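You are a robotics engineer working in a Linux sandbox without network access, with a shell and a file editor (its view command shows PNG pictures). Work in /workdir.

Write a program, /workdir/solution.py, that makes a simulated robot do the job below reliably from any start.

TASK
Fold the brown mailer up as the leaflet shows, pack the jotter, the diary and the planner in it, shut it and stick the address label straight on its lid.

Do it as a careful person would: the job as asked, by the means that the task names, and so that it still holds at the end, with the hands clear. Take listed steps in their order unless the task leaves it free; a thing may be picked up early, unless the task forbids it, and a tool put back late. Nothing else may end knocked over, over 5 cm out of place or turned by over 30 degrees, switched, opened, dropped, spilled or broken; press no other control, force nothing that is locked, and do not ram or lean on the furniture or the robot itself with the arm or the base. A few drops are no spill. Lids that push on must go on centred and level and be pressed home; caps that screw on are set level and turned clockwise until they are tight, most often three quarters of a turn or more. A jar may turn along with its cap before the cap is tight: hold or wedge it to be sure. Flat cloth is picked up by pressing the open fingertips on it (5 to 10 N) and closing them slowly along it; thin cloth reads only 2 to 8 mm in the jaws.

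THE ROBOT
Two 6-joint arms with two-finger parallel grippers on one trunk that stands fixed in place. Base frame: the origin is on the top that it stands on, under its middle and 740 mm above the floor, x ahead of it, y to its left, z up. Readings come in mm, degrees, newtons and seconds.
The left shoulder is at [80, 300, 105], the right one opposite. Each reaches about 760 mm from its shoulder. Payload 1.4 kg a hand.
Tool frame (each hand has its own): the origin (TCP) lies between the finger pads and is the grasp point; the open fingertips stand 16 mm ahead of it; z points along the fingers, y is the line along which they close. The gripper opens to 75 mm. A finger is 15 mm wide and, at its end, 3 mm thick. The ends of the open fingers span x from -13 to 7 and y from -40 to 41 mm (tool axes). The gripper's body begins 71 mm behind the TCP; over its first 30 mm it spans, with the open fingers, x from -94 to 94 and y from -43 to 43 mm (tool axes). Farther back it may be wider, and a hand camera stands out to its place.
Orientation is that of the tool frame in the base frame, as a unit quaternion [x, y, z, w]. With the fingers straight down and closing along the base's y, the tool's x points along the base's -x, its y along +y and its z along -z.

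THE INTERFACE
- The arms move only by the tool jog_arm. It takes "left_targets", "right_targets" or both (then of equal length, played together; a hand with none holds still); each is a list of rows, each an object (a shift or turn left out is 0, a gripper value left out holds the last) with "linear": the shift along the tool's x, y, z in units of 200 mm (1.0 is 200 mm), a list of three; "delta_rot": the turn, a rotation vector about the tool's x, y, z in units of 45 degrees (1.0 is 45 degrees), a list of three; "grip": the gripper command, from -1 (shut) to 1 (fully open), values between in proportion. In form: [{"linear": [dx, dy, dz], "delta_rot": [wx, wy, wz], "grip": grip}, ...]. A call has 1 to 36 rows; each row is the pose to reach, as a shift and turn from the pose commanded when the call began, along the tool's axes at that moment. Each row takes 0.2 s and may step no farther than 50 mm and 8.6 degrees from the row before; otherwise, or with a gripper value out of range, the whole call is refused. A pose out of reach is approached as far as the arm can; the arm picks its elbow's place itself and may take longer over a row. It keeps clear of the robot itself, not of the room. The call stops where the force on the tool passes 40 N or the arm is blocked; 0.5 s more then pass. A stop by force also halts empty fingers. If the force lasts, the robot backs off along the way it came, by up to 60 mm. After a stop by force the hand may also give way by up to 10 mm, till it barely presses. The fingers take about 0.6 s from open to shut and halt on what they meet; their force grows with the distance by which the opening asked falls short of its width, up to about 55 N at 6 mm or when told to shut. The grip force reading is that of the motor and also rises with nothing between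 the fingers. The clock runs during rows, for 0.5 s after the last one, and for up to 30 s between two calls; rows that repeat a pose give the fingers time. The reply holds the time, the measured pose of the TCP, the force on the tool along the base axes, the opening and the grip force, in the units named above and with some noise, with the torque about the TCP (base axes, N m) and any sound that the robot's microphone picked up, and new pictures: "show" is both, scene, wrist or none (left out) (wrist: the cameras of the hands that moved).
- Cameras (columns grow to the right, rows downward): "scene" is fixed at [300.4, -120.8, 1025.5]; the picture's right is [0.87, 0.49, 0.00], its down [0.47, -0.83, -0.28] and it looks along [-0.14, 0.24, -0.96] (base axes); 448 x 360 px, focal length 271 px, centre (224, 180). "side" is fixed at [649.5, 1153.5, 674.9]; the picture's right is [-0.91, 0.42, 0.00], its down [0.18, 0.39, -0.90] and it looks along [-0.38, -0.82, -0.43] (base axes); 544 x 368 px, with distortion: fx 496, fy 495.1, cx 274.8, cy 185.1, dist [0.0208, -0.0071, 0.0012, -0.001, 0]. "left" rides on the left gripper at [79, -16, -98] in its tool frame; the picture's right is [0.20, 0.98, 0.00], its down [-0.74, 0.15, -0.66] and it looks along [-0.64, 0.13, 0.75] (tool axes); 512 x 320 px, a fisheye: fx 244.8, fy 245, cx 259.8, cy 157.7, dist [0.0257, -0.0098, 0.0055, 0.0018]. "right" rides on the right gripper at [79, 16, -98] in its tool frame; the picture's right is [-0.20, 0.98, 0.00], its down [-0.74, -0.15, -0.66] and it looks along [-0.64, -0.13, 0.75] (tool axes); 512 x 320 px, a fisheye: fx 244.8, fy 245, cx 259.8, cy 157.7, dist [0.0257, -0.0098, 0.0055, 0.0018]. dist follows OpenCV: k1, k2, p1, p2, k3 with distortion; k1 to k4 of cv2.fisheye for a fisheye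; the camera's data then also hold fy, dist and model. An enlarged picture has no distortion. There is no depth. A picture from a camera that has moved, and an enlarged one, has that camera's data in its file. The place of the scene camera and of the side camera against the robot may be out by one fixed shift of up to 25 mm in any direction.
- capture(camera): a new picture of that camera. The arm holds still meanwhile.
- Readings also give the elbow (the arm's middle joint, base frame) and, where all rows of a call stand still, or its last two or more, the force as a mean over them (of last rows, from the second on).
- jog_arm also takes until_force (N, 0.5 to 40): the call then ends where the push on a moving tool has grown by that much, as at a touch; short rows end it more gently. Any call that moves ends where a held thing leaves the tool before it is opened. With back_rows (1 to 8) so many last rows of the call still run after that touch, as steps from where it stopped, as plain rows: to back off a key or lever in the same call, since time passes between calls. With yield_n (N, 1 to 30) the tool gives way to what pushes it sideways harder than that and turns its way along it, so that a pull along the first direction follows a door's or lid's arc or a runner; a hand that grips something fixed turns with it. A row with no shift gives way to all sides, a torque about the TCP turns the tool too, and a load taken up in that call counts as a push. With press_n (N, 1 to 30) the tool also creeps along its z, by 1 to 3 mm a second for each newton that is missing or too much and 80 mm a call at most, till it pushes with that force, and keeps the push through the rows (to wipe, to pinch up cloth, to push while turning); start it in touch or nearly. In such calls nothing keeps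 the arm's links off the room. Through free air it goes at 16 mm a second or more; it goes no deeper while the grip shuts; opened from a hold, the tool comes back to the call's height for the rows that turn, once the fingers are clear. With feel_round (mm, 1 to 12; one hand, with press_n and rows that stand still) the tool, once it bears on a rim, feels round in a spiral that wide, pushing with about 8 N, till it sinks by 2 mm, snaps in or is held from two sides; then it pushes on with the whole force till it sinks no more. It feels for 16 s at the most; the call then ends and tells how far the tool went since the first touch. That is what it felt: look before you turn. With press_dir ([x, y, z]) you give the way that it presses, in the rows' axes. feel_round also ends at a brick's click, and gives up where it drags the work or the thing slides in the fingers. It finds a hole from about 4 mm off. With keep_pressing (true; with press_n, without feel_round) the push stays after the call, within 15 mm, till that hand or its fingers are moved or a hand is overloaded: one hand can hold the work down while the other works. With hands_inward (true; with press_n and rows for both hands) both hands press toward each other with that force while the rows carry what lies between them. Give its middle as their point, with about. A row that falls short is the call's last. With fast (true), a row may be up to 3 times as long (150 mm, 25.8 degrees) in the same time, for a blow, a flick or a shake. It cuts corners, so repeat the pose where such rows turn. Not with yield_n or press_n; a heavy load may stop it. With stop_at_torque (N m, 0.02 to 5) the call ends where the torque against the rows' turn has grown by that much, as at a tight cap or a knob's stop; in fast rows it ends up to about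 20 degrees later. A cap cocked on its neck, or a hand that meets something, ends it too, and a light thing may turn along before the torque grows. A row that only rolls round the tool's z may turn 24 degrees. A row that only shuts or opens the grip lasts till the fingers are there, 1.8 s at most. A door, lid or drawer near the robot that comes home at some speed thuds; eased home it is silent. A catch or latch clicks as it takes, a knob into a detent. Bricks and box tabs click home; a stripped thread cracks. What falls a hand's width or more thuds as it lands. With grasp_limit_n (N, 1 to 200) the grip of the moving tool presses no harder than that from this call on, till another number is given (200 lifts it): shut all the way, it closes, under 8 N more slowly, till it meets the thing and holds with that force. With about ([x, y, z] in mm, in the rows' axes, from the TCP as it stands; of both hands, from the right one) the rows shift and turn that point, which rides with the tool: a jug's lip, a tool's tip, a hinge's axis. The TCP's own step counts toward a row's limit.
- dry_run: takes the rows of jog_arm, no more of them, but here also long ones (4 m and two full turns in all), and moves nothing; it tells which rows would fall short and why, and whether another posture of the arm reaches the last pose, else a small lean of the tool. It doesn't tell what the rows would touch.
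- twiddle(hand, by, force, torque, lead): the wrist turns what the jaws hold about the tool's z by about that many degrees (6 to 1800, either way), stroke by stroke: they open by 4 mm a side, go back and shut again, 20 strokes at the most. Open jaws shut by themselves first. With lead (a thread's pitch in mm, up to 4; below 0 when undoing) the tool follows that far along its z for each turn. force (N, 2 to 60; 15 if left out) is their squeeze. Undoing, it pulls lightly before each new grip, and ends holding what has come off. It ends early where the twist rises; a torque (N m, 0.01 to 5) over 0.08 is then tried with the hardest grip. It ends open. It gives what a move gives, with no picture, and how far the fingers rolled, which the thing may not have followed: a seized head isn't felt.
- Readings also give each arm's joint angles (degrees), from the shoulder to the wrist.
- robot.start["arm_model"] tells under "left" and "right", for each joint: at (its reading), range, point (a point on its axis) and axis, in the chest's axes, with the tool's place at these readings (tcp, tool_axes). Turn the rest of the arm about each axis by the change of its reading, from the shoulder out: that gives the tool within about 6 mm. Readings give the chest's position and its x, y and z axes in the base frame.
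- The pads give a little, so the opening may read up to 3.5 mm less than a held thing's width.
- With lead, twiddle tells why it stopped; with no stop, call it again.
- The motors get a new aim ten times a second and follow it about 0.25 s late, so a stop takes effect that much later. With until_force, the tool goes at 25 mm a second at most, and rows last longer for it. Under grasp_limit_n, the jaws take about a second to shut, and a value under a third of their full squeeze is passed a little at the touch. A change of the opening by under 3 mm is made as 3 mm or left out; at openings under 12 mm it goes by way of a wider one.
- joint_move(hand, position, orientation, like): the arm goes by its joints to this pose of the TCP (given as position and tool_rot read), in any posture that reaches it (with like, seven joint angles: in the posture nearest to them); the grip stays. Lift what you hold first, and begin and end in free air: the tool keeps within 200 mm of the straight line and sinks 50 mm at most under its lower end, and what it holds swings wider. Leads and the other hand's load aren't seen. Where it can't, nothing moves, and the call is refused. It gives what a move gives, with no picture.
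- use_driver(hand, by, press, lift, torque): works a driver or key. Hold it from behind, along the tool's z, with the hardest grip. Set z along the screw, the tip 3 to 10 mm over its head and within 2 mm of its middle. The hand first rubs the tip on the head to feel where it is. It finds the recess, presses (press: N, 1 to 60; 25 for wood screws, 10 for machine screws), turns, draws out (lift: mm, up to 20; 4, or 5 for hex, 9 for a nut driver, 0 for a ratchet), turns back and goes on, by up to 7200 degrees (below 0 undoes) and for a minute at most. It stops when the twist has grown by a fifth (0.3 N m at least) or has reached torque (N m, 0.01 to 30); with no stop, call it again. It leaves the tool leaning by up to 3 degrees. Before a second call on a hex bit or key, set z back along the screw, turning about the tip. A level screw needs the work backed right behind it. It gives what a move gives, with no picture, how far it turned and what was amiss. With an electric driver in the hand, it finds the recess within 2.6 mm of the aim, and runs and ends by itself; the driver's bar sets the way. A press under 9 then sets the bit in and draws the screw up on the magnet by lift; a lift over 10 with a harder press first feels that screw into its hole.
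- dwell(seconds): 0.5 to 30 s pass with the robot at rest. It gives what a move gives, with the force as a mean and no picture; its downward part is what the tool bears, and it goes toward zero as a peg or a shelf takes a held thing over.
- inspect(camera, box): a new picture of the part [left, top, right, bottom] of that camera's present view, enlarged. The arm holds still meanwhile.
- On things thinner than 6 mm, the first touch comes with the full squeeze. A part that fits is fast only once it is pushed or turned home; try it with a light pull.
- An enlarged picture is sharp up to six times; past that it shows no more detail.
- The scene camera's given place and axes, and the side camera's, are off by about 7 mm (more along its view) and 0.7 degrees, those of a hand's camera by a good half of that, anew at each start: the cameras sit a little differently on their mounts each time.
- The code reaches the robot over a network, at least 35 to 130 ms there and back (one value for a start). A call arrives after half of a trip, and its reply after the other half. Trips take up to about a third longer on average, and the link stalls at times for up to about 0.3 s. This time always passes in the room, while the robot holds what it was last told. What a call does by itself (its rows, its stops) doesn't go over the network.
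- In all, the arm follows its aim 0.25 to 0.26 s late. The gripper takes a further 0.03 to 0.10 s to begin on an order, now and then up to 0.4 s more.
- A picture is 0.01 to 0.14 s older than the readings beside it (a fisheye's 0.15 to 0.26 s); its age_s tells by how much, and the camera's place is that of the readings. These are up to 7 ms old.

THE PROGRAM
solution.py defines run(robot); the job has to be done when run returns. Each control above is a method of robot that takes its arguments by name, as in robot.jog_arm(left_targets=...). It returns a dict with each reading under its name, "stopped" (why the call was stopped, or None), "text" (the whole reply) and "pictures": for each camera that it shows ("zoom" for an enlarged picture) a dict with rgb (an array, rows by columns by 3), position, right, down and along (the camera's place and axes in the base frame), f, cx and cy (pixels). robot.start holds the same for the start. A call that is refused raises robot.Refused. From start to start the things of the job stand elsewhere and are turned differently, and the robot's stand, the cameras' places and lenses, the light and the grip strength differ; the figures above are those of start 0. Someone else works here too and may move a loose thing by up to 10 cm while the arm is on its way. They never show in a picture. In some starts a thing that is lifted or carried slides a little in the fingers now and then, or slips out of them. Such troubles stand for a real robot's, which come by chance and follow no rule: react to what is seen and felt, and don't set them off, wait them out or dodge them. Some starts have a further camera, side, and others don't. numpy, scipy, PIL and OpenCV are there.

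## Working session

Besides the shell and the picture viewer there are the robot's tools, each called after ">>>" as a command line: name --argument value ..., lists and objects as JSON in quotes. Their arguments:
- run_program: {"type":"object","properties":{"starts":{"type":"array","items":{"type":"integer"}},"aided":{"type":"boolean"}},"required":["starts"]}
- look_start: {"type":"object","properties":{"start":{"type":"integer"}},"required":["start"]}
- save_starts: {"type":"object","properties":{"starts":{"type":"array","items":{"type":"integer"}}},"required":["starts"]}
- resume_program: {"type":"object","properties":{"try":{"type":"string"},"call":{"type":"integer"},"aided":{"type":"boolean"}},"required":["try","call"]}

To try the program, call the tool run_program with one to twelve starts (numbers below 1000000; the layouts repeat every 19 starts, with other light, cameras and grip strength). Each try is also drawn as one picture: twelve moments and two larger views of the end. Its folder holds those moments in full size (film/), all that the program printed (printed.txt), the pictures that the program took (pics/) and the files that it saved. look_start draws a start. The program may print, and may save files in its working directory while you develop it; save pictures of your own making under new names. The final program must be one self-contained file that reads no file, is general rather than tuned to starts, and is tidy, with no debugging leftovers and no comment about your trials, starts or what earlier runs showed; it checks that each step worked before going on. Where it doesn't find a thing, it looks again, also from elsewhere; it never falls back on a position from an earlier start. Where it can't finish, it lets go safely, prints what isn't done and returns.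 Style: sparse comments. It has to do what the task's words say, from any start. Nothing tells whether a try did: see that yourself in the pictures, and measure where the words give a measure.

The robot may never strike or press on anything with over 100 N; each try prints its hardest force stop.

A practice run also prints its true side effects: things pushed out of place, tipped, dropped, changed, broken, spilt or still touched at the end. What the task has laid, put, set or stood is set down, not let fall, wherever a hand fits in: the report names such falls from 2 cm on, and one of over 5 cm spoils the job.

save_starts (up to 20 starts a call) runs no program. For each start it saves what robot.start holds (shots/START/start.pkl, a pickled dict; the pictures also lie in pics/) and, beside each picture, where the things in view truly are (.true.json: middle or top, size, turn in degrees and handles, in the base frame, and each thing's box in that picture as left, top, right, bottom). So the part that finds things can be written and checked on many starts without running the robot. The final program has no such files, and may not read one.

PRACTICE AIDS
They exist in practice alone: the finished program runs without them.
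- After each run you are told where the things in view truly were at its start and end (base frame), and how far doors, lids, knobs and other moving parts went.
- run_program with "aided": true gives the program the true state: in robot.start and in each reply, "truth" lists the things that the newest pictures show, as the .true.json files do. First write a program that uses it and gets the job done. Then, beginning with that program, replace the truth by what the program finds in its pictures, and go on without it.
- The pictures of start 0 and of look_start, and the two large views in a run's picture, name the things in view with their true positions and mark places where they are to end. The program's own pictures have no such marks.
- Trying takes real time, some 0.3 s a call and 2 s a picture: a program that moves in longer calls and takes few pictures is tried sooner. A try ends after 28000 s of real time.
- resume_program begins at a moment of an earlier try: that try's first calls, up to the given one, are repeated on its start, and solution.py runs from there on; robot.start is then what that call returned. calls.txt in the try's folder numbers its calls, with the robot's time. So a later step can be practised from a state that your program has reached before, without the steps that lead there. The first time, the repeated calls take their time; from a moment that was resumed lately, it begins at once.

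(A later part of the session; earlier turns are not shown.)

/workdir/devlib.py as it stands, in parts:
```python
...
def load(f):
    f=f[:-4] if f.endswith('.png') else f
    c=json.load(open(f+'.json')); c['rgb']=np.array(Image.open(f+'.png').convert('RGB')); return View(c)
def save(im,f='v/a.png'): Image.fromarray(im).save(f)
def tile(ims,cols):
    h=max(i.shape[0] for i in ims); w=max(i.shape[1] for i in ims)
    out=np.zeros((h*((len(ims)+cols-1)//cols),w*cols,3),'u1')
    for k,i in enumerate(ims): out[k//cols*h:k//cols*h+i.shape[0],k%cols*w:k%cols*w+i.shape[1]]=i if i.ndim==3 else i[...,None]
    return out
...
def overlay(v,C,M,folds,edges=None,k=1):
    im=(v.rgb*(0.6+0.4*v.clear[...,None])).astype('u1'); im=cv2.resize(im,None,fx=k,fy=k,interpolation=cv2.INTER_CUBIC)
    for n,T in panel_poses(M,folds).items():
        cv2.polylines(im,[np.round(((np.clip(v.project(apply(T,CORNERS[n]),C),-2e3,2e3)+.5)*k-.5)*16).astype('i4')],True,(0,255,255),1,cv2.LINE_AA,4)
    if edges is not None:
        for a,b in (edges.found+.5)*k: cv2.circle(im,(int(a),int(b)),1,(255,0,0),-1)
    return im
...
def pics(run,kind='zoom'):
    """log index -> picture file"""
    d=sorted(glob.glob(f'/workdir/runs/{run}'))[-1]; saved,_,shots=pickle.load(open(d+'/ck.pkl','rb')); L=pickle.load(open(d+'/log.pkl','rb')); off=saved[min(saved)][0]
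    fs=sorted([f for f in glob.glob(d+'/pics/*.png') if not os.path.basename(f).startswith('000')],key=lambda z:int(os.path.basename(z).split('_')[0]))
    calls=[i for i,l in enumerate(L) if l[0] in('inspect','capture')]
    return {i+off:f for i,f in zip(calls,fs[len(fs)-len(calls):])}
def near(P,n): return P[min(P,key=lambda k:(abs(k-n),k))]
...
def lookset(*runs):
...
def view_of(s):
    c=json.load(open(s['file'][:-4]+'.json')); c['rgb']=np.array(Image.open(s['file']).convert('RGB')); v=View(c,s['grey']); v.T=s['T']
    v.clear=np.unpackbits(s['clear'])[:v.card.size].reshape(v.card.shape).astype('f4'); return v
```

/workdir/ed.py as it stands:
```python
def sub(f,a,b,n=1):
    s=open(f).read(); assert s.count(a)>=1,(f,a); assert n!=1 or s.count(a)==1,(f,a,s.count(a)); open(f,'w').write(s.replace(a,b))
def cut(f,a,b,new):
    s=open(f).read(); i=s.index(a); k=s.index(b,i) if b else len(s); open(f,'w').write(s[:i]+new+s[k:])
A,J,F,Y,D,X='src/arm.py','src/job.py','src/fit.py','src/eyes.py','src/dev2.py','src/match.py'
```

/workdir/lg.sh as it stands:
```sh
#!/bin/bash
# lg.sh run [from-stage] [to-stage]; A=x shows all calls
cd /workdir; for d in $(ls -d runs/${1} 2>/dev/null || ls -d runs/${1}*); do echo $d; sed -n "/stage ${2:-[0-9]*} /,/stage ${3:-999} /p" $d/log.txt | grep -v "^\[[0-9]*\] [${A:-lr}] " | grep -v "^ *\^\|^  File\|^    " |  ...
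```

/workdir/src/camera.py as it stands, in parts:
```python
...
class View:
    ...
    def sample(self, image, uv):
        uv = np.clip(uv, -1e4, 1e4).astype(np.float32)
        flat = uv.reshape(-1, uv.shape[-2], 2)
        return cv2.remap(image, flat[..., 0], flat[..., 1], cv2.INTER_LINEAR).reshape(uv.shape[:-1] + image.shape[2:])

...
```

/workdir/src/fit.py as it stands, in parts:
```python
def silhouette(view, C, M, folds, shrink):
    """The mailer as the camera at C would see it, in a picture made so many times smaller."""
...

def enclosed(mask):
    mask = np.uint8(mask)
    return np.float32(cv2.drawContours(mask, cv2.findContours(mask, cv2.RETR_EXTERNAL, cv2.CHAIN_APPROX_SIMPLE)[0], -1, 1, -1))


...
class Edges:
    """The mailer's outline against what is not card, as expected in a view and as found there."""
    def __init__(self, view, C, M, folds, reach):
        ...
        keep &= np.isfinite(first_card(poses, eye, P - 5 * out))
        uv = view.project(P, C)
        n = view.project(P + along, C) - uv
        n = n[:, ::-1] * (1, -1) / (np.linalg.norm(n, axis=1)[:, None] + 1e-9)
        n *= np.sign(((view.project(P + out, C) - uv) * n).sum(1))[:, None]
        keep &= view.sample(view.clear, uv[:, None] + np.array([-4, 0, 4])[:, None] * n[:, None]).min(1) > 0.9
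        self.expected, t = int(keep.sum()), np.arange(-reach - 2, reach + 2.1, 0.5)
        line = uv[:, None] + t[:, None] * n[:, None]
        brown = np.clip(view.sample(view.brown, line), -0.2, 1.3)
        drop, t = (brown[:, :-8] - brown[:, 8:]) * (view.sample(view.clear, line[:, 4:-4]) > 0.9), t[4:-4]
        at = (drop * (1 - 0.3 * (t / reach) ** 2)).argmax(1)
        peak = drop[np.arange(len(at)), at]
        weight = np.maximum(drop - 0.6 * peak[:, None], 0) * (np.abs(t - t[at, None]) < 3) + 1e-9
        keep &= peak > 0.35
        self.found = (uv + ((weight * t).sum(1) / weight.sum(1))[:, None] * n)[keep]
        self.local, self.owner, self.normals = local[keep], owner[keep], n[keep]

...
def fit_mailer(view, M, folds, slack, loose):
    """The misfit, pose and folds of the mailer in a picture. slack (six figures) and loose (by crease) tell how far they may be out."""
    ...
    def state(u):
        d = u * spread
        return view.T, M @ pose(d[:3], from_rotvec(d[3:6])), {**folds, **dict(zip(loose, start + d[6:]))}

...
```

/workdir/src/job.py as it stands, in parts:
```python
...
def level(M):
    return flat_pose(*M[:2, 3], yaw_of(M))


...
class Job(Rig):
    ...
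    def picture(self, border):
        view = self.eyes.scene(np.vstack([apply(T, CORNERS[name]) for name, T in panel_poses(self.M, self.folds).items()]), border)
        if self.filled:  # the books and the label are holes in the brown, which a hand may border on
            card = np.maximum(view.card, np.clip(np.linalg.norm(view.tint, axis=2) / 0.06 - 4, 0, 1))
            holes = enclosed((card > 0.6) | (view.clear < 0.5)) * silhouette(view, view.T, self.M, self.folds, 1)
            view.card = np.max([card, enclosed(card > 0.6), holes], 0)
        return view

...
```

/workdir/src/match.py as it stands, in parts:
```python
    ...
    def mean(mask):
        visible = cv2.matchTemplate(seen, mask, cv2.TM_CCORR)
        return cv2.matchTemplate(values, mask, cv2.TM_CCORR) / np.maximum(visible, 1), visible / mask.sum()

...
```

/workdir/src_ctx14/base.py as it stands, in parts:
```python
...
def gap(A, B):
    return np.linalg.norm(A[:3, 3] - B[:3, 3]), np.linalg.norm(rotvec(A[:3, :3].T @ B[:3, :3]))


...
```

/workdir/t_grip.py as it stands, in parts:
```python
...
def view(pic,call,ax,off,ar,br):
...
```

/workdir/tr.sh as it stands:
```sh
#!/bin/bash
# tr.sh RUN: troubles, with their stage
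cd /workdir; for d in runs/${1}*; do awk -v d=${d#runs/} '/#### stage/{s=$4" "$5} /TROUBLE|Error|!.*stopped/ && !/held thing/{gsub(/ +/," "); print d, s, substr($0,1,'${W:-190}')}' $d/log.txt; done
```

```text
truly, at the start (base frame, mm): brown mailer middle [265.0, 202.0, 2.0], turned 98.0 degrees; jotter middle [298.0, -125.0, 8.0], turned 80.0 degrees; brown mailer inside top [261.0, 202.0, 3.0], turned 98.0 degrees; diary middle [114.0, -23.0, 8.0], turned 87.0 degrees; planner middle [146.0, -182.0, 8.0], turned 92.0 degrees; address label middle [141.0, 469.0, 75.0], turned 60.0 degrees; brown mailer right front ear middle [337.0, 335.0, 2.0], turned to -0.0 degrees (shut 90.0, open 0.0); brown mailer front wall middle [355.0, 215.0, 2.0], turned to 0.0 degrees (shut 90.0, open 0.0); spare roller middle [258.0, -300.0, 17.0], turned 90.0 degrees; brown mailer right outer wall middle [246.0, 332.0, 2.0], turned to -0.0 degrees (shut 90.0, open 0.0); brown mailer right wall top middle [241.0, 368.0, 2.0], turned to 0.0 degrees (shut 90.0, open 0.0); brown mailer right inner wall middle [236.0, 402.0, 2.0], turned to 0.0 degrees (shut 90.0, open 0.0); brown mailer left front ear middle [371.0, 95.0, 2.0], turned to -0.0 degrees (shut 90.0, open 0.0); nylon spacer middle [198.0, -450.0, 122.0], turned 90.0 degrees; rubber roller middle [198.0, -450.0, 145.0], turned 90.0 degrees; worn roller middle [198.0, -450.0, 99.0], turned 90.0 degrees
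truly, at the end (base frame, mm): brown mailer middle [225.0, 102.0, 2.0], turned 147.0 degrees; jotter middle [230.0, 105.0, 11.0], turned 59.0 degrees; brown mailer inside top [222.0, 98.0, 3.0], turned 147.0 degrees; diary middle [230.0, 103.0, 26.0], turned -123.0 degrees; planner middle [228.0, 105.0, 42.0], turned 56.0 degrees; address label middle [227.0, 99.0, 66.0], turned -35.0 degrees; spare roller middle [258.0, -300.0, 17.0], turned 90.0 degrees; spindle nut middle [198.0, -450.0, 191.0], turned 90.0 degrees; bronze bush middle [198.0, -450.0, 178.0], turned 90.0 degrees; steel collar middle [198.0, -450.0, 167.0], turned 90.0 degrees; rubber roller middle [198.0, -450.0, 145.0], turned 90.0 degrees; nylon spacer middle [198.0, -450.0, 122.0], turned 90.0 degrees; worn roller middle [198.0, -450.0, 99.0], turned 90.0 degrees; nylon spacer middle [198.0, -450.0, 76.0], turned 90.0 degrees; rubber roller middle [198.0, -450.0, 53.0], turned 90.0 degrees; label feeder middle [104.0, 491.0, 38.0], turned 60.0 degrees
truly, parts that move: brown mailer right front ear turns from 90 (shut) to 0 (open) degrees: -0 at the start, -34.9 to 163.3 on the way, 89.5 at the end; brown mailer front wall turns from 90 (shut) to 0 (open) degrees: 0 at the start, 0 to 149.9 on the way, 89.3 at the end; brown mailer right outer wall turns from 90 (shut) to 0 (open) degrees: -0 at the start, -0 to 90.6 on the way, 89.6 at the end; brown mailer right wall top turns from 90 (shut) to 0 (open) degrees: 0 at the start, 0 to 87.2 on the way, 85.6 at the end; brown mailer right inner wall turns from 90 (shut) to 0 (open) degrees: 0 at the start, 0 to 111.4 on the way, 93.7 at the end; brown mailer left front ear turns from 90 (shut) to 0 (open) degrees: -0 at the start, -34.9 to 166.2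 on the way, 89.5 at the end; brown mailer back wall turns from 90 (shut) to 0 (open) degrees: -0 at the start, -0.7 to 148.6 on the way, 91 at the end; brown mailer left outer wall turns from 90 (shut) to 0 (open) degrees: -0 at the start, -0 to 90.8 on the way, 89.6 at the end

start 131: the program ran to its end; ended at 1413 s after 504 calls; force stops 0; side effects: none; picture: runs/085_start131/film.png
truly, at the start (base frame, mm): brown mailer middle [219.0, 159.0, 2.0], turned 95.0 degrees; jotter middle [280.0, -141.0, 8.0], turned 99.0 degrees; brown mailer inside top [215.0, 159.0, 3.0], turned 95.0 degrees; diary middle [164.0, -113.0, 8.0], turned 58.0 degrees; planner middle [12.0, -161.0, 8.0], turned 81.0 degrees; address label middle [240.0, 514.0, 75.0], turned 90.0 degrees; brown mailer right front ear middle [297.0, 288.0, 2.0], turned to -0.0 degrees (shut 90.0, open 0.0); brown mailer front wall middle [310.0, 167.0, 2.0], turned to 0.0 degrees (shut 90.0, open 0.0); spare roller middle [208.0, -300.0, 17.0], turned 90.0 degrees; brown mailer right outer wall middle [207.0, 289.0, 2.0], turned to -0.0 degrees (shut 90.0, open 0.0); brown mailer right wall top middle [204.0, 325.0, 2.0], turned to 0.0 degrees (shut 90.0, open 0.0); brown mailer right inner wall middle [200.0, 360.0, 2.0], turned to 0.0 degrees (shut 90.0, open 0.0); rubber roller middle [148.0, -450.0, 145.0], turned 90.0 degrees; brown mailer left front ear middle [320.0, 47.0, 2.0], turned to -0.0 degrees (shut 90.0, open 0.0); worn roller middle [148.0, -450.0, 99.0], turned 90.0 degrees; steel collar middle [148.0, -450.0, 167.0], turned 90.0 degrees
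truly, at the end (base frame, mm): brown mailer middle [228.0, 102.0, 2.0], turned 146.0 degrees; jotter middle [233.0, 108.0, 11.0], turned 58.0 degrees; brown mailer inside top [226.0, 99.0, 3.0], turned 146.0 degrees; diary middle [227.0, 107.0, 26.0], turned 57.0 degrees; planner middle [233.0, 104.0, 42.0], turned -123.0 degrees; address label middle [231.0, 103.0, 66.0], turned -33.0 degrees; label feeder middle [197.0, 514.0, 38.0], turned 90.0 degrees; spare roller middle [208.0, -300.0, 17.0], turned 90.0 degrees; spindle nut middle [148.0, -450.0, 191.0], turned 90.0 degrees; bronze bush middle [148.0, -450.0, 178.0], turned 90.0 degrees; steel collar middle [148.0, -450.0, 167.0], turned 90.0 degrees; rubber roller middle [148.0, -450.0, 145.0], turned 90.0 degrees; brown mailer left back ear middle [290.0, 23.0, 32.0], turned to 89.5 degrees (shut 90.0, open 0.0); brown mailer left wall top middle [308.0, 49.0, 67.0], turned to 80.4 degrees (shut 90.0, open 0.0); worn roller middle [148.0, -450.0, 99.0], turned 90.0 degrees; brown mailer left outer wall middle [310.0, 48.0, 34.0], turned to 89.7 degrees (shut 90.0, open 0.0)
truly, parts that move: brown mailer right front ear turns from 90 (shut) to 0 (open) degrees: -0 at the start, -28.7 to 162.4 on the way, 89.5 at the end; brown mailer front wall turns from 90 (shut) to 0 (open) degrees: 0 at the start, 0 to 148.6 on the way, 89.4 at the end; brown mailer right outer wall turns from 90 (shut) to 0 (open) degrees: -0 at the start, -0 to 90.6 on the way, 89.6 at the end; brown mailer right wall top turns from 90 (shut) to 0 (open) degrees: 0 at the start, 0 to 83.7 on the way, 83.7 at the end; brown mailer right inner wall turns from 90 (shut) to 0 (open) degrees: 0 at the start, 0 to 104.3 on the way, 95.6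 at the end; brown mailer left front ear turns from 90 (shut) to 0 (open) degrees: -0 at the start, -28.7 to 165.1 on the way, 89.5 at the end; brown mailer left inner wall turns from 90 (shut) to 0 (open) degrees: 0 at the start, 0 to 110.5 on the way, 98.9 at the end; brown mailer left wall top turns from 90 (shut) to 0 (open) degrees: 0 at the start, -0.1 to 80.7 on the way, 80.4 at the end

start 118: the program ran to its end; ended at 1500 s after 548 calls; force stops 0; side effects: none; picture: runs/085_start118/film.png
truly, at the start (base frame, mm): brown mailer middle [182.0, 125.0, 2.0], turned 100.0 degrees; jotter middle [239.0, -173.0, 8.0], turned 91.0 degrees; brown mailer inside top [178.0, 124.0, 3.0], turned 100.0 degrees; diary middle [135.0, -195.0, 8.0], turned 86.0 degrees; planner middle [5.0, -100.0, 8.0], turned 99.0 degrees; address label middle [235.0, 454.0, 75.0], turned 83.0 degrees; brown mailer right front ear middle [249.0, 260.0, 2.0], turned to -0.0 degrees (shut 90.0, open 0.0); spare roller middle [208.0, -350.0, 17.0], turned 90.0 degrees; brown mailer front wall middle [271.0, 141.0, 2.0], turned to 0.0 degrees (shut 90.0, open 0.0); brown mailer right outer wall middle [158.0, 254.0, 2.0], turned to -0.0 degrees (shut 90.0, open 0.0); label feeder middle [192.0, 460.0, 38.0], turned 83.0 degrees; brown mailer right inner wall middle [146.0, 324.0, 2.0], turned to 0.0 degrees (shut 90.0, open 0.0); brown mailer left inner wall middle [217.0, -74.0, 2.0], turned to 0.0 degrees (shut 90.0, open 0.0); brown mailer left front ear middle [292.0, 21.0, 2.0], turned to -0.0 degrees (shut 90.0, open 0.0); nylon spacer middle [148.0, -500.0, 122.0], turned 90.0 degrees; rubber roller middle [148.0, -500.0, 145.0], turned 90.0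 degrees
truly, at the end (base frame, mm): brown mailer middle [232.0, 98.0, 2.0], turned 145.0 degrees; jotter middle [232.0, 102.0, 11.0], turned 62.0 degrees; brown mailer inside top [230.0, 95.0, 3.0], turned 145.0 degrees; diary middle [236.0, 100.0, 26.0], turned 55.0 degrees; planner middle [234.0, 96.0, 42.0], turned 56.0 degrees; address label middle [231.0, 95.0, 66.0], turned -37.0 degrees; label feeder middle [193.0, 460.0, 38.0], turned 83.0 degrees; spare roller middle [208.0, -350.0, 17.0], turned 90.0 degrees; brown mailer left wall top middle [310.0, 44.0, 67.0], turned to 81.4 degrees (shut 90.0, open 0.0); brown mailer left back ear middle [292.0, 17.0, 32.0], turned to 89.5 degrees (shut 90.0, open 0.0); brown mailer left outer wall middle [313.0, 42.0, 34.0], turned to 89.6 degrees (shut 90.0, open 0.0); brown mailer left inner wall middle [307.0, 46.0, 36.0], turned to 97.9 degrees (shut 90.0, open 0.0); brown mailer left lid wing middle [299.0, 51.0, 41.0], turned to 103.0 degrees (shut 90.0, open 0.0); brown mailer left front ear middle [329.0, 71.0, 33.0], turned to 89.5 degrees (shut 90.0, open 0.0); spindle nut middle [148.0, -500.0, 191.0], turned 90.0 degrees; bronze bush middle [148.0, -500.0, 178.0], turned 90.0 degrees
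truly, parts that move: brown mailer right front ear turns from 90 (shut) to 0 (open) degrees: -0 at the start, -30.3 to 164 on the way, 89.5 at the end; brown mailer front wall turns from 90 (shut) to 0 (open) degrees: 0 at the start, 0 to 148.9 on the way, 89.4 at the end; brown mailer right outer wall turns from 90 (shut) to 0 (open) degrees: -0 at the start, -0 to 90.6 on the way, 89.6 at the end; brown mailer right inner wall turns from 90 (shut) to 0 (open) degrees: 0 at the start, 0 to 111.4 on the way, 97.8 at the end; brown mailer left inner wall turns from 90 (shut) to 0 (open) degrees: 0 at the start, 0 to 100.4 on the way, 97.9 at the end; brown mailer left front ear turns from 90 (shut) to 0 (open) degrees: -0 at the start, -30.3 to 160.7 on the way, 89.5 at the end; brown mailer left outer wall turns from 90 (shut) to 0 (open) degrees: -0 at the start, -0 to 90.7 on the way, 89.6 at the end; brown mailer back wall turns from 90 (shut) to 0 (open) degrees: -0 at the start, -1.2 to 148.3 on the way, 91 at the end
```

```bash
cd /workdir; ./tr.sh 085; ./lg.sh 085_start57 23 | tail -40; grep -h "# flap" runs/085*/log.txt | awk '{printf "%.0f/%.0f ",$4,$5}'
```

```text
085_start57 22 fold_wing[1] [432] # TROUBLE a wing of the lid does not fold
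085_start57 23 fold_wing[-1] [478] # TROUBLE the mailer does not look as it should
085_start57 23 fold_wing[-1] [491] # TROUBLE the mailer does not look as it should
085_start57 23 fold_wing[-1] [503] # TROUBLE the mailer does not look as it should
runs/085_start57
[472] stage 23 fold_wing[-1] 22:59:58
[478] TROUBLE the mailer does not look as it should
[491] TROUBLE the mailer does not look as it should
[503] TROUBLE the mailer does not look as it should
[503] ^^^^^^^^^^^
<run_path>.Trouble: the mailer does not look as it should
 23:01:07
5/15 6/22 6/10 12/18 7/9 9/11 7/10 10/15 5/10 7/14 6/11 7/16 4/10 7/15 5/12 6/16 6/11 9/16 4/8 9/14 6/10 9/15 6/16 11/25 
```

```bash
cd /workdir && A=x N=200 W=190 ./lg.sh 085_start57 21 23 | grep -v "^\[[0-9]*\] [lr] .* o 75" | head -120
```

```text
runs/085_start57
[358] stage 21 fold_tuck 22:53:54
[359] look (272,83,0) -164 f=89 b=90 l=-3 t+=84 | m8 err (1,-0,-0) -0 
[360] l 997.0 [469, 541, 189] e [-1, 1, -1] 0 F [0, 0, 0] o 29.3 
[361] l 1004.8 [191, 147, 98] e [1, 0, -1] 0 F [1, 0, 1] o 29.3 
[362] in place 12.20 12.20 0.5
[363] l 1007.0 [196, 135, 46] e [1, 1, -1] 0 F [1, 1, 1] o 29.3 
[364] l 1008.0 [196, 135, 46] e [1, 1, 0] 0 F [0, 0, 0] o 2.2 
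[365] l 1011.4 [256, 238, 47] e [1, -2, 0] 1 F [0, -1, 1] o 2.2 
[366] l 1012.5 [255, 240, 46] e [-1, 0, 0] 0 F [1, -1, 1] o 2.2 
[367] l 1013.3 [255, 240, 46] e [-1, 0, 1] 0 F [2, -1, 6] o 2.2 
[368] look (273,148,0) 152 f=89 b=90 l=-3 | m14 err (0,3,-0) -0 
[369] r 1014.8 [500, -269, 190] e [0, 1, 0] 0 F [0, 0, 1] o 50.0 
[370] r 1023.5 [279, 4, 224] e [3, -5, 1] 2 F [2, 3, 2] o 50.0 
[371] r 1024.4 [276, 9, 225] e [1, -1, 2] 0 F [0, 0, 1] o 50.0 
[372] r 1026.0 [297, 48, 220] e [0, 0, 1] 0 F [-1, -2, 0] o 50.0 
[373] r 1027.3 [297, 49, 221] e [1, 0, 2] 0 F [0, -1, -1] o 2.0 
[374] r 1033.3 [297, 50, 163] e [-2, 2, 5] 1 F [0, 6, 6] o 2.1 
[376] r 1051.8 [245, 78, 185] e [0, 1, 1] 1 F [0, -5, 0] o 2.0 
[377] r 1052.9 [245, 78, 185] e [0, 1, 1] 1 F [0, -1, 0] o 30.0 
[378] r 1054.4 [219, 36, 184] e [2, 2, 0] 0 F [1, 3, -1] o 30.0 
[378] stage 22 fold_wing[1] 22:54:51
[379] r 1063.3 [491, -176, 154] e [-9, 94, -36] 9 F [1, 0, 0] o 30.0 
[380] r 1065.0 [500, -269, 189] e [0, 1, -1] 0 F [0, 0, 0] o 30.0 
[381] l 1066.4 [255, 239, 46] e [1, -1, 1] 1 F [0, 0, 0] o 21.2 
[382] l 1067.9 [260, 255, 96] e [0, 2, -2] 0 F [-1, -2, -2] o 21.2 
[383] look (274,148,0) 152 f=89 b=91 tk=77 | m16 err (-3,13,-0) -0 
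[384] l 1069.3 [261, 255, 95] e [0, 2, -2] 0 F [-2, 0, -1] o 29.1 
[385] l 1078.3 [152, 166, 140] e [-64, 2, 38] 35 F [1, 0, 2] o 29.1 
[386] l 1080.8 [214, 164, 102] e [-2, 0, 0] 0 F [-1, 1, -1] o 29.1 
[387] in place 20.86 21.24 4.1
[388] l 1082.9 [217, 162, 48] e [0, -1, 2] 0 F [0, 1, 1] o 29.1 
[389] l 1083.9 [217, 162, 48] e [0, -1, 1] 1 F [-3, 2, 0] o 2.2 
[390] l 1086.0 [237, 180, 48] e [0, -2, 1] 1 F [1, -1, 0] o 2.2 
[391] l 1087.0 [237, 181, 47] e [0, -1, 1] 0 F [1, -3, 6] o 2.2 
[392] l 1087.8 [237, 181, 47] e [0, 0, 2] 0 F [-1, -3, 14] o 2.2 
[393] look (288,149,0) 135 f=89 b=90 t+=84 | m17 err (-1,21,-0) -0 
[394] r 1089.2 [500, -269, 190] e [0, 1, 0] 0 F [0, 0, 0] o 63.0 
[395] r 1098.0 [278, -74, 133] e [14, -2, 5] 3 F [2, 1, 1] o 63.0 
[396] r 1099.4 [265, -74, 130] e [0, -3, 2] 0 F [1, 0, 0] o 63.0 
[397] r 1100.5 [264, -71, 128] e [-1, 1, 0] 0 F [1, 0, 2] o 63.0 
[398] r 1102.1 [266, -26, 121] e [-1, 1, -3] 0 F [0, -2, 2] o 63.0 
[399] r 1106.6 [232, 31, 119] e [-1, -1, -3] 0 F [-1, -3, 0] o 60.1 
[400] r 1112.2 [260, 43, 121] e [-3, 0, -1] 1 F [0, -2, 2] o 6.2 
[401] r 1113.3 [261, 43, 121] e [-2, 0, -1] 0 F [-1, -4, 0] o 2.4 
[403] r 1117.4 [241, 30, 119] e [0, 0, -3] 0 F [-1, -2, 0] o 56.6 
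[404] r 1119.2 [235, -29, 127] e [-2, 1, -1] 0 F [0, 0, -2] o 56.6 
[405] r 1129.5 [512, -232, 176] e [12, 38, -14] 4 F [3, 0, -1] o 56.6 
[406] r 1130.5 [501, -270, 189] e [1, 0, -1] 0 F [-1, 0, -1] o 56.6 
[407] look (288,149,0) 135 f=89 b=91 t+=84 | m16 err (0,20,-0) 0 
[408] r 1140.2 [267, -66, 127] e [2, 1, 0] 1 F [-1, -1, 0] o 56.6 
[409] r 1141.0 [266, -66, 126] e [1, 1, -1] 0 F [1, -1, 2] o 56.6 
[410] r 1142.6 [267, -23, 122] e [0, -1, -1] 0 F [-1, -2, 1] o 56.6 
[411] r 1147.1 [236, 30, 121] e [0, -1, -1] 0 F [0, -2, 0] o 57.8 
[412] r 1152.7 [264, 44, 120] e [1, 0, -2] 1 F [-1, -2, 0] o 6.0 
[413] r 1153.8 [264, 43, 120] e [1, -1, -2] 0 F [-1, 1, -1] o 2.4 
[415] r 1158.0 [242, 31, 121] e [0, 0, -1] 1 F [1, 1, -2] o 54.1 
[416] r 1159.5 [241, -29, 127] e [2, 0, 0] 1 F [2, 2, 0] o 54.1 
[417] r 1167.4 [503, -241, 195] e [3, 29, 5] 3 F [-3, 0, -2] o 54.1 
[418] r 1168.4 [501, -269, 191] e [1, 1, 1] 0 F [5, 0, 3] o 54.1 
[419] look (288,149,0) 135 f=89 b=91 t+=84 | m17 err (-1,18,-0) 0 
[420] r 1169.8 [500, -269, 190] e [0, 1, 0] 0 F [0, 0, 0] o 65.1 
[421] r 1178.6 [290, -70, 133] e [22, 1, 5] 4 F [3, 0, 1] o 65.1 
[422] r 1180.2 [269, -71, 127] e [1, 0, -1] 0 F [0, 1, 2] o 65.1 
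[423] r 1181.9 [270, -26, 124] e [-1, 0, 1] 0 F [-1, -2, 0] o 65.1 
[424] r 1186.4 [234, 36, 120] e [1, 0, -1] 0 F [0, -2, 0] o 62.1 
[425] r 1192.1 [265, 46, 121] e [-1, 1, -1] 1 F [0, -1, 0] o 6.3 
[426] r 1193.1 [265, 45, 121] e [0, 0, -1] 1 F [1, 2, 0] o 2.5 
[428] r 1197.3 [243, 34, 122] e [1, 1, 0] 1 F [-1, -1, 1] o 58.0 
[429] r 1198.9 [240, -24, 127] e [1, 3, -1] 0 F [2, 2, -1] o 58.0 
[430] r 1207.5 [507, -193, 178] e [7, 77, -12] 18 F [-2, 1, -2] o 58.0 
[431] r 1208.9 [498, -272, 192] e [-2, -2, 2] 1 F [-4, 0, -3] o 58.0 
[432] r 1210.0 [500, -271, 192] e [0, -1, 2] 0 F [-4, -1, -2] o 58.0 
[432] TROUBLE a wing of the lid does not fold
[439] look (288,149,0) 135 f=89 b=90 t+=84 | m24 err (-2,2,-0) 0 
[440] l 1216.9 [236, 180, 47] e [0, -1, 3] 1 F [0, -1, 2] o 21.2 
[441] l 1218.3 [235, 181, 98] e [0, 0, -2] 0 F [1, 0, -1] o 21.2 
[442] look (288,149,0) 135 f=89 b=90 t+=84 tk=77 | m17 err (-3,15,-0) 0 
[443] l 1219.6 [235, 181, 99] e [0, 0, 0] 1 F [-2, 0, -1] o 29.1 
[444] l 1220.5 [235, 179, 100] e [-1, 0, -1] 0 F [-2, 1, 0] o 29.1 
[445] in place 18.03 18.43 1.6
[446] l 1222.8 [237, 179, 47] e [0, 1, 1] 0 F [2, -3, 0] o 29.1 
[447] l 1223.9 [237, 179, 47] e [0, 1, 0] 0 F [0, -1, 0] o 2.2 
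[448] l 1225.1 [237, 181, 47] e [0, 0, 0] 0 F [1, -2, 4] o 2.2 
[449] l 1226.0 [237, 182, 46] e [0, 0, 2] 0 F [0, -4, 11] o 2.2 
[450] look (289,150,0) 134 f=89 b=90 t+=84 | m17 err (-3,12,-0) -0 
[451] r 1227.4 [500, -271, 188] e [0, -1, -2] 0 F [-1, 0, -1] o 63.0 
[452] r 1237.0 [271, -64, 127] e [0, 1, -1] 0 F [1, -2, 1] o 63.0 
[453] r 1238.6 [273, -22, 121] e [-1, -1, -2] 0 F [-1, -1, 0] o 63.0 
[454] r 1243.1 [241, 38, 120] e [1, 0, -2] 0 F [-1, -2, 1] o 60.0 
[455] r 1249.3 [269, 50, 121] e [-1, 1, 0] 0 F [0, 0, 1] o 6.0 
[456] r 1250.1 [270, 49, 121] e [0, 1, -1] 1 F [0, 2, 0] o 2.4 
[458] r 1254.3 [248, 38, 122] e [0, 1, 0] 0 F [-1, -1, 1] o 57.0 
[459] r 1255.7 [243, -21, 128] e [-1, 2, 0] 0 F [2, 2, 0] o 57.0 
[460] r 1264.4 [522, -159, 173] e [22, 111, -17] 22 F [2, 0, 2] o 57.0 
[461] r 1266.6 [502, -271, 192] e [2, -1, 2] 0 F [4, 1, 2] o 57.0 
[462] r 1267.7 [499, -269, 190] e [-1, 1, 0] 0 F [3, 0, 2] o 57.0 
[463] look (289,150,0) 134 f=89 b=90 t+=84 | m18 err (-3,4,-0) -0 
[464] r 1276.6 [280, -57, 128] e [3, 1, 0] 1 F [0, 1, 2] o 57.0 
[465] r 1277.7 [277, -57, 126] e [0, 0, -2] 0 F [-2, -1, 0] o 57.0 
[466] r 1279.3 [280, -11, 122] e [0, 2, -1] 0 F [-2, -2, 1] o 57.0 
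[467] r 1283.8 [247, 40, 118] e [-3, -1, -3] 1 F [-2, -4, 1] o 56.8 
[468] r 1289.9 [272, 55, 118] e [-4, 1, -4] 1 F [0, -1, 2] o 5.0 
[469] r 1290.8 [272, 55, 118] e [-4, 1, -4] 1 F [0, -1, 0] o 5.0 
[471] r 1320.0 [255, 41, 121] e [-1, 1, -1] 0 F [0, 0, 0] o 54.5 
[472] r 1321.6 [251, -18, 128] e [-1, 1, 0] 0 F [2, 1, -1] o 54.5 
[472] stage 23 fold_wing[-1] 22:59:58
```

```bash
cd /workdir && cat > t_y.py <<'E'
from devlib import *
S=lookset('085_start57'); ims=[]
def filled(v,M,folds):
    card = np.maximum(v.card, np.clip(np.linalg.norm(v.tint, axis=2) / 0.06 - 4, 0, 1))
    holes = enclosed((card > 0.6) | (v.clear < 0.5)) * silhouette(v, v.T, M, folds, 1)
    v.card = np.max([card, enclosed(card > 0.6), holes], 0)
for s in S:
    if s['n'] not in (369,384,394): continue
    v=view_of(s); filled(v,*s['before']); e=Edges(v,v.T,*s['got'],4)
    ims+=[overlay(v,v.T,*s['got'],e),np.uint8(v.card*200*v.clear+55*(1-v.clear)),cv2.applyColorMap(np.uint8(np.clip(v.brown/2.2+.1,0,1)*255),cv2.COLORMAP_TURBO)[...,::-1].copy()]
P=pics('085_start57'); f=near(P,475); v=load(f); ims+=[v.rgb,np.uint8(v.card*255),cv2.applyColorMap(np.uint8(np.clip(v.brown/2.2+.1,0,1)*255),cv2.COLORMAP_TURBO)[...,::-1].copy()]
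save(tile([cv2.resize(i,(380,305)) for i in ims],3)); print([s['n'] for s in S][-12:])
E
python3 t_y.py
```

```text
[338, 358, 360, 369, 384, 394, 408, 420, 440, 443, 451, 464]
```

View /workdir/v/a.png

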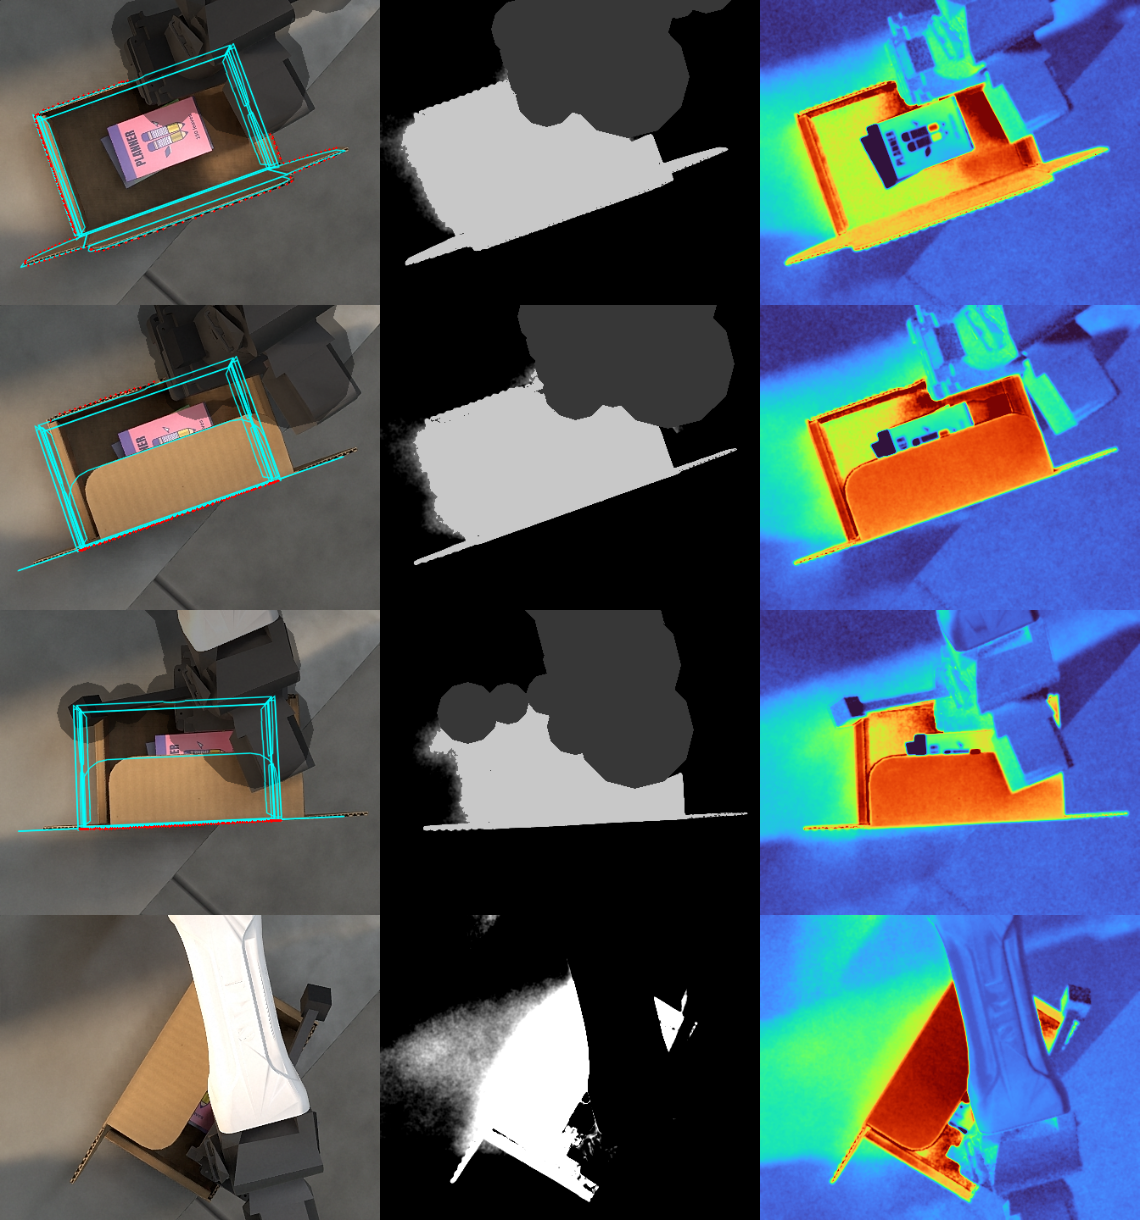

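```bash
cd /workdir && cat > t_x.py <<'E'
from devlib import *
from multiprocessing import Pool
def glow(v,th,sig=1.5):
    smooth=cv2.GaussianBlur(v.brown,(0,0),sig)
    n,labels=cv2.connectedComponents(np.uint8(np.hypot(*np.gradient(smooth))<th),connectivity=4)
    table=np.bincount(labels[smooth<.45],minlength=n)>200; table[0]=False
    return cv2.dilate(np.uint8(table[labels]),np.ones((3,3)))
TH=(.025,.035,.05,.065)
def one(s):
    v=view_of(s); m=silhouette(v,v.T,s['M'],s['folds'],1); inn=(cv2.erode(m,np.ones((9,9)))>.9)*v.clear*v.card; out=(cv2.dilate(m,np.ones((9,9)))<.1)*(cv2.dilate(m,np.ones((41,41)))>.1)*v.clear*v.card; A=(m*v.clear).sum()+1
    G=[glow(v,t) for t in TH]
    return [(inn*g).sum()/A*100 for g in G]+[out.sum()/A*100]+[(out*(1-g)).sum()/A*100 for g in G]
if __name__=='__main__':
    S=pickle.load(open('v/looks.pkl','rb'))[::2]+lookset('085'); pickle.dump(S,open('v/looks2.pkl','wb'))
    a=np.array(Pool(2).map(one,S)); print(np.percentile(a,[50,90,99,99.7,100],axis=0))
    for i in np.argsort(-a[:,4])[:14]: print(S[i]['run'],S[i]['n'],S[i]['stage'],a[i])
    for i in np.argsort(-a[:,2])[:6]: print(S[i]['run'],S[i]['n'],S[i]['stage'],a[i])
E
time python3 t_x.py
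```

```text
[[ 0.   0.   0.   0.   0.   0.   0.   0.   0. ]
 [ 0.   0.   0.   0.1  0.8  0.3  0.2  0.2  0.1]
 [ 0.   0.  83.7 87.8  6.5  1.9  1.9  1.9  1.7]
 [ 0.   0.3 87.  89.4  7.9  7.9  7.9  7.9  5.9]
 [ 2.2 89.3 90.8 91.2 12.7 12.7 12.7 12.7 12.7]]
080_start29 310 roll_side[-1] [ 0.   0.   0.   0.  12.7 12.7 12.7 12.7 12.7]
080_start29 262 roll_side[-1] [ 0.   0.   0.   0.  12.5 12.5 12.5 12.5 12.5]
081_start52 188 raise_flap[-1] [0.  0.  0.  0.  8.4 8.4 8.4 8.4 8.4]
079_start5 143 raise_back [ 0.   0.   0.  85.   8.4  8.4  8.4  8.4  0.3]
081_start56 179 right_back[-1] [0.  0.  0.  0.  7.8 7.8 7.8 7.8 7.8]
085_start57 451 fold_wing[1] [0.  0.  0.  0.  7.2 0.3 0.2 0.2 0.2]
085_start57 464 fold_wing[1] [0.  0.  0.  0.  7.2 0.5 0.5 0.5 0.5]
085_start57 408 fold_wing[1] [0.  0.  0.  0.  7.2 0.1 0.  0.  0. ]
085_start57 443 fold_wing[1] [0.  0.  0.  0.  7.2 0.  0.  0.  0. ]
085_start57 420 fold_wing[1] [0.  0.  0.  0.  7.1 0.1 0.1 0.1 0. ]
085_start57 394 fold_wing[1] [0. 0. 0. 0. 7. 0. 0. 0. 0.]
085_start57 384 fold_wing[1] [0.  0.  0.  0.  6.9 0.1 0.1 0.1 0. ]
085_start72 351 fold_tuck [0.  0.  0.  0.  6.8 0.2 0.1 0.1 0. ]
085_start57 440 fold_wing[1] [0.  0.  0.  0.  6.3 0.1 0.  0.  0. ]
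085_start104 210 roll_side[-1] [ 0.  89.3 90.8 91.2  0.1  0.1  0.1  0.   0. ]
080_start20 131 raise_back [ 0.   0.  89.4 89.4  0.   0.   0.   0.   0. ]
083_start72 217 roll_side[-1] [ 0.   0.  87.5 88.8  2.1  0.4  0.   0.   0. ]
085_start72 128 raise_back [ 0.   0.  87.1 87.2  1.9  0.   0.   0.   0. ]
085_start104 130 raise_back [ 0.   0.  87.  87.3  0.4  0.   0.   0.   0. ]
083_start57 188 fold_ear[-1, 'front'] [ 0.   0.  86.5 87.   1.3  0.6  0.6  0.4  0.3]
real	0m18.963s
user	0m31.551s
sys	0m3.520s
```

```bash
cd /workdir && cat > t_x.py <<'E'
from devlib import *
from multiprocessing import Pool
def glow(v,th,seed,n):
    smooth=cv2.GaussianBlur(v.brown,(0,0),1.5)
    even=np.uint8(np.hypot(*np.gradient(smooth))<th); table=even&(smooth<seed)
    for _ in range(n): table=cv2.dilate(table,None)&even
    return cv2.dilate(table,None)
TH=((.025,.6,40),(.03,.6,40),(.03,.66,30),(.04,.6,30))
def one(s):
    v=view_of(s); m=silhouette(v,v.T,s['M'],s['folds'],1); inn=(cv2.erode(m,np.ones((9,9)))>.9)*v.clear*v.card; out=(cv2.dilate(m,np.ones((9,9)))<.1)*(cv2.dilate(m,np.ones((41,41)))>.1)*v.clear*v.card; A=(m*v.clear).sum()+1
    G=[glow(v,*t) for t in TH]
    return [(inn*g).sum()/A*100 for g in G]+[out.sum()/A*100]+[(out*(1-g)).sum()/A*100 for g in G]
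if __name__=='__main__':
    S=pickle.load(open('v/looks2.pkl','rb'))
    a=np.array(Pool(2).map(one,S)); print(np.percentile(a,[50,90,99,99.7,100],axis=0))
    for i in np.argsort(-a[:,4])[5:14:2]: print(S[i]['run'],S[i]['n'],S[i]['stage'],a[i])
    for i in np.argsort(-a[:,1])[:5]: print(S[i]['run'],S[i]['n'],S[i]['stage'],a[i])
    ims=[]
    for v in [view_of(S[i]) for i in np.argsort(-a[:,1])[:2]]+[load(near(pics('085_start57'),475))]:
        ims+=[v.rgb,np.uint8(v.card*(255-150*glow(v,*TH[0]))),np.uint8(v.card*(255-150*glow(v,*TH[1])))]
    save(tile([cv2.resize(i,(380,305)) for i in ims],3))
E
time python3 t_x.py
```

```text
[[ 0.   0.   0.   0.   0.   0.   0.   0.   0. ]
 [ 0.   0.   0.   0.   0.8  0.1  0.1  0.1  0.1]
 [ 0.   0.   3.9  5.6  6.5  1.9  1.9  1.9  1.8]
 [ 0.1  0.3  6.4  7.3  7.9  7.9  7.9  7.9  7.9]
 [ 2.2  9.1 13.3 17.4 12.7 12.7 12.7 12.7 12.7]]
085_start57 451 fold_wing[1] [0.  0.  0.  0.  7.2 0.3 0.2 0.2 0.2]
085_start57 408 fold_wing[1] [0.  0.  0.  0.  7.2 0.1 0.  0.  0. ]
085_start57 420 fold_wing[1] [0.  0.  0.  0.  7.1 0.1 0.1 0.1 0.1]
085_start57 384 fold_wing[1] [0.  0.  0.  0.  6.9 0.  0.  0.  0. ]
085_start57 440 fold_wing[1] [0.  0.  0.  0.  6.3 0.1 0.  0.  0. ]
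079_start3 201 right_back[-1] [0.  9.1 6.3 5.8 0.  0.  0.  0.  0. ]
085_start118 270 fold_ear[1, 'front'] [0.  4.6 3.9 4.1 0.5 0.5 0.5 0.5 0.5]
085_start72 412 shut [2.2 2.2 2.2 2.4 3.6 1.7 1.7 1.7 1.7]
085_start72 427 shut [0.4 0.5 0.5 0.7 1.5 0.  0.  0.  0. ]
083_start57 375 fold_tuck [0.3 0.3 0.3 0.3 3.5 0.  0.  0.  0. ]
real	0m16.029s
user	0m28.686s
sys	0m2.407s
```

View /workdir/v/a.png

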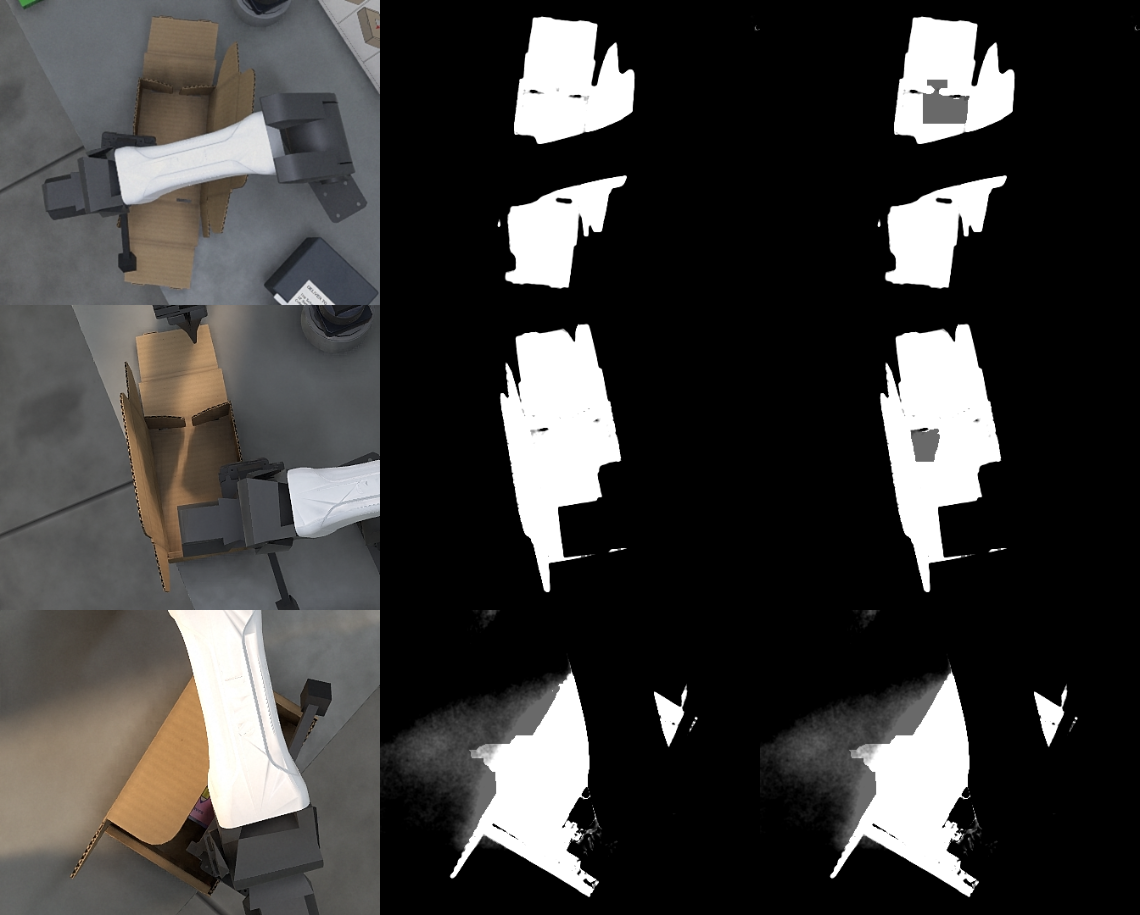

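```bash
cd /workdir && cat > e1.py <<'E'
from ed import *
cut(J,"        if self.filled:  # the books","        return view",'''        view.card *= 1 - glow(view)
        if self.filled:  # the books and the label are holes in the brown, which a hand may border on
            holes = enclosed((view.card > 0.6) | (view.clear < 0.5)) * silhouette(view, view.T, self.M, self.folds, 1)
            view.card = np.max([view.card, enclosed(view.card > 0.6), holes], 0)
''')
sub(F,"def enclosed(mask):",'''def glow(view):
    """Sunlit card throws brown light on the table. Unlike card, that fades into the grey without an edge."""
    brown = cv2.GaussianBlur(view.brown, (0, 0), 1.5)
    even = np.uint8(np.hypot(*np.gradient(brown)) < 0.027)
    table = even & cv2.erode(np.uint8(brown < 0.62), np.ones((9, 9)))
    for _ in range(80):
        table = even & cv2.dilate(table, None)
    return cv2.dilate(table, None)


def enclosed(mask):''')
sub(F,"""        brown = np.clip(view.sample(view.brown, line), -0.2, 1.3)
""","""        brown = view.sample(view.brown, line)
        brown = np.clip(brown, -0.2, np.maximum(1.3, brown[:, -6:].mean(1, keepdims=True) + 0.9))
""")
E
python3 e1.py; cat > t_x.py <<'E'
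from devlib import *
from multiprocessing import Pool
FILLED=('set_for_pack','pack','fold_tuck','fold_wing','set_for_cl','shut','turn','fetch','lay','press','check')
def one(s):
    v=view_of(s); f=s['stage'].startswith(FILLED); M,folds=s['before']
    m=silhouette(v,v.T,s['M'],s['folds'],1); lost=((cv2.erode(m,np.ones((9,9)))>.9)*v.clear*v.card*glow(v)).sum()/((m*v.clear).sum()+1)*100
    if not s['fit']: return s['run'],s['stage'],s['n'],f,0,0,0,0,0,lost
    v.card*=1-glow(v)
    if f:
        holes = enclosed((v.card > 0.6) | (v.clear < 0.5)) * silhouette(v, v.T, M, folds, 1)
        v.card = np.max([v.card, enclosed(v.card > 0.6), holes], 0)
    G,gf=s['got']; moved_={k for k in gf if abs(gf[k]-folds.get(k,0))>1e-6}
    loose={**{k:12 for k in s['free'] if k in moved_},**{k:3 for k in sorted(moved_-set(s['free']))}}
    wide=gap(M,G)[0]>30 or gap(M,G)[1]>20
    slack = ((60, 60) if wide else (15, 15)) + ((2, 2, 3) if s['tilted'] else (0, 0, 0)) + (15 if wide else 6,)
    m,N,nf=fit_mailer(v,M if s['tilted'] else level(M),folds,slack,loose)
    return s['run'],s['stage'],s['n'],f,m*100,*gap(N,s['M']),*gap(G,s['M']),lost
if __name__=='__main__':
    S=pickle.load(open('v/looks2.pkl','rb'))
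    for i,s in enumerate(S): s['fit']=i%6==0 or (s['run'] in('085_start57','085_start72','085_start135'))
    R=Pool(2).map(one,S,8)
    print(np.percentile([r[-1] for r in R],[90,99,99.7,100]))
    for f in (0,1):
        a=np.array([r[4:-1] for r in R if r[3]==f and r[4]]); print(f,len(a)); print(np.percentile(a,[50,90,97,100],axis=0).T)
    for r in R:
        if r[4]>17 or r[5]>r[7]+1.5 or r[5]>5 or r[-1]>3: print(r[:3],np.round(r[4:]))
E
time python3 t_x.py
```

```text
[0.  0.  0.2 2.2]
0 185
[[ 6.7 11.2 13.  18.9]
 [ 0.8  1.9  3.  10.2]
 [ 0.3  0.7  1.2  5.3]
 [ 0.8  2.   3.1 10.2]
 [ 0.3  0.7  1.2  5.3]]
1 129
[[ 6.3 10.5 11.6 29.9]
 [ 0.9  2.1  2.9 11.5]
 [ 0.3  0.5  1.6 12.7]
 [ 0.9  2.5 13.7 21.3]
 [ 0.3  0.5  1.6 12.7]]
('080_start22', 'right_back[1]', 259) [19.  0.  0.  0.  0.  0.]
('080_start29', 'right_back[-1]', 202) [12. 10.  5. 10.  5.  0.]
('081_start43', 'fold_tuck', 360) [29.  0.  0.  0.  0.  0.]
('085_start57', 'right_back[1]', 270) [7. 5. 2. 5. 2. 0.]
('085_start57', 'fold_wing[1]', 440) [20. 11.  0.  3.  0.  0.]
('085_start72', 'fold_wing[-1]', 393) [30.  3.  1.  2.  0.  0.]
real	1m22.251s
user	2m41.249s
sys	0m1.534s
```

```bash
cd /workdir && cat > t_y.py <<'E'
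from devlib import *
S=pickle.load(open('v/looks2.pkl','rb')); ims=[]
for s in S:
    if (s['run'],s['n']) not in (('081_start43',360),('085_start57',440),('085_start72',393),('080_start22',259)): continue
    v=view_of(s); M,folds=s['before']; v.card*=1-glow(v)
    if s['n']>300:
        holes = enclosed((v.card > 0.6) | (v.clear < 0.5)) * silhouette(v, v.T, M, folds, 1)
        v.card = np.max([v.card, enclosed(v.card > 0.6), holes], 0)
    ims+=[overlay(v,v.T,*s['got']),np.uint8(v.card*200*v.clear+55*(1-v.clear))]
save(tile([cv2.resize(i,(380,305)) for i in ims],4))
E
python3 t_y.py
```

```text
(no output)
```

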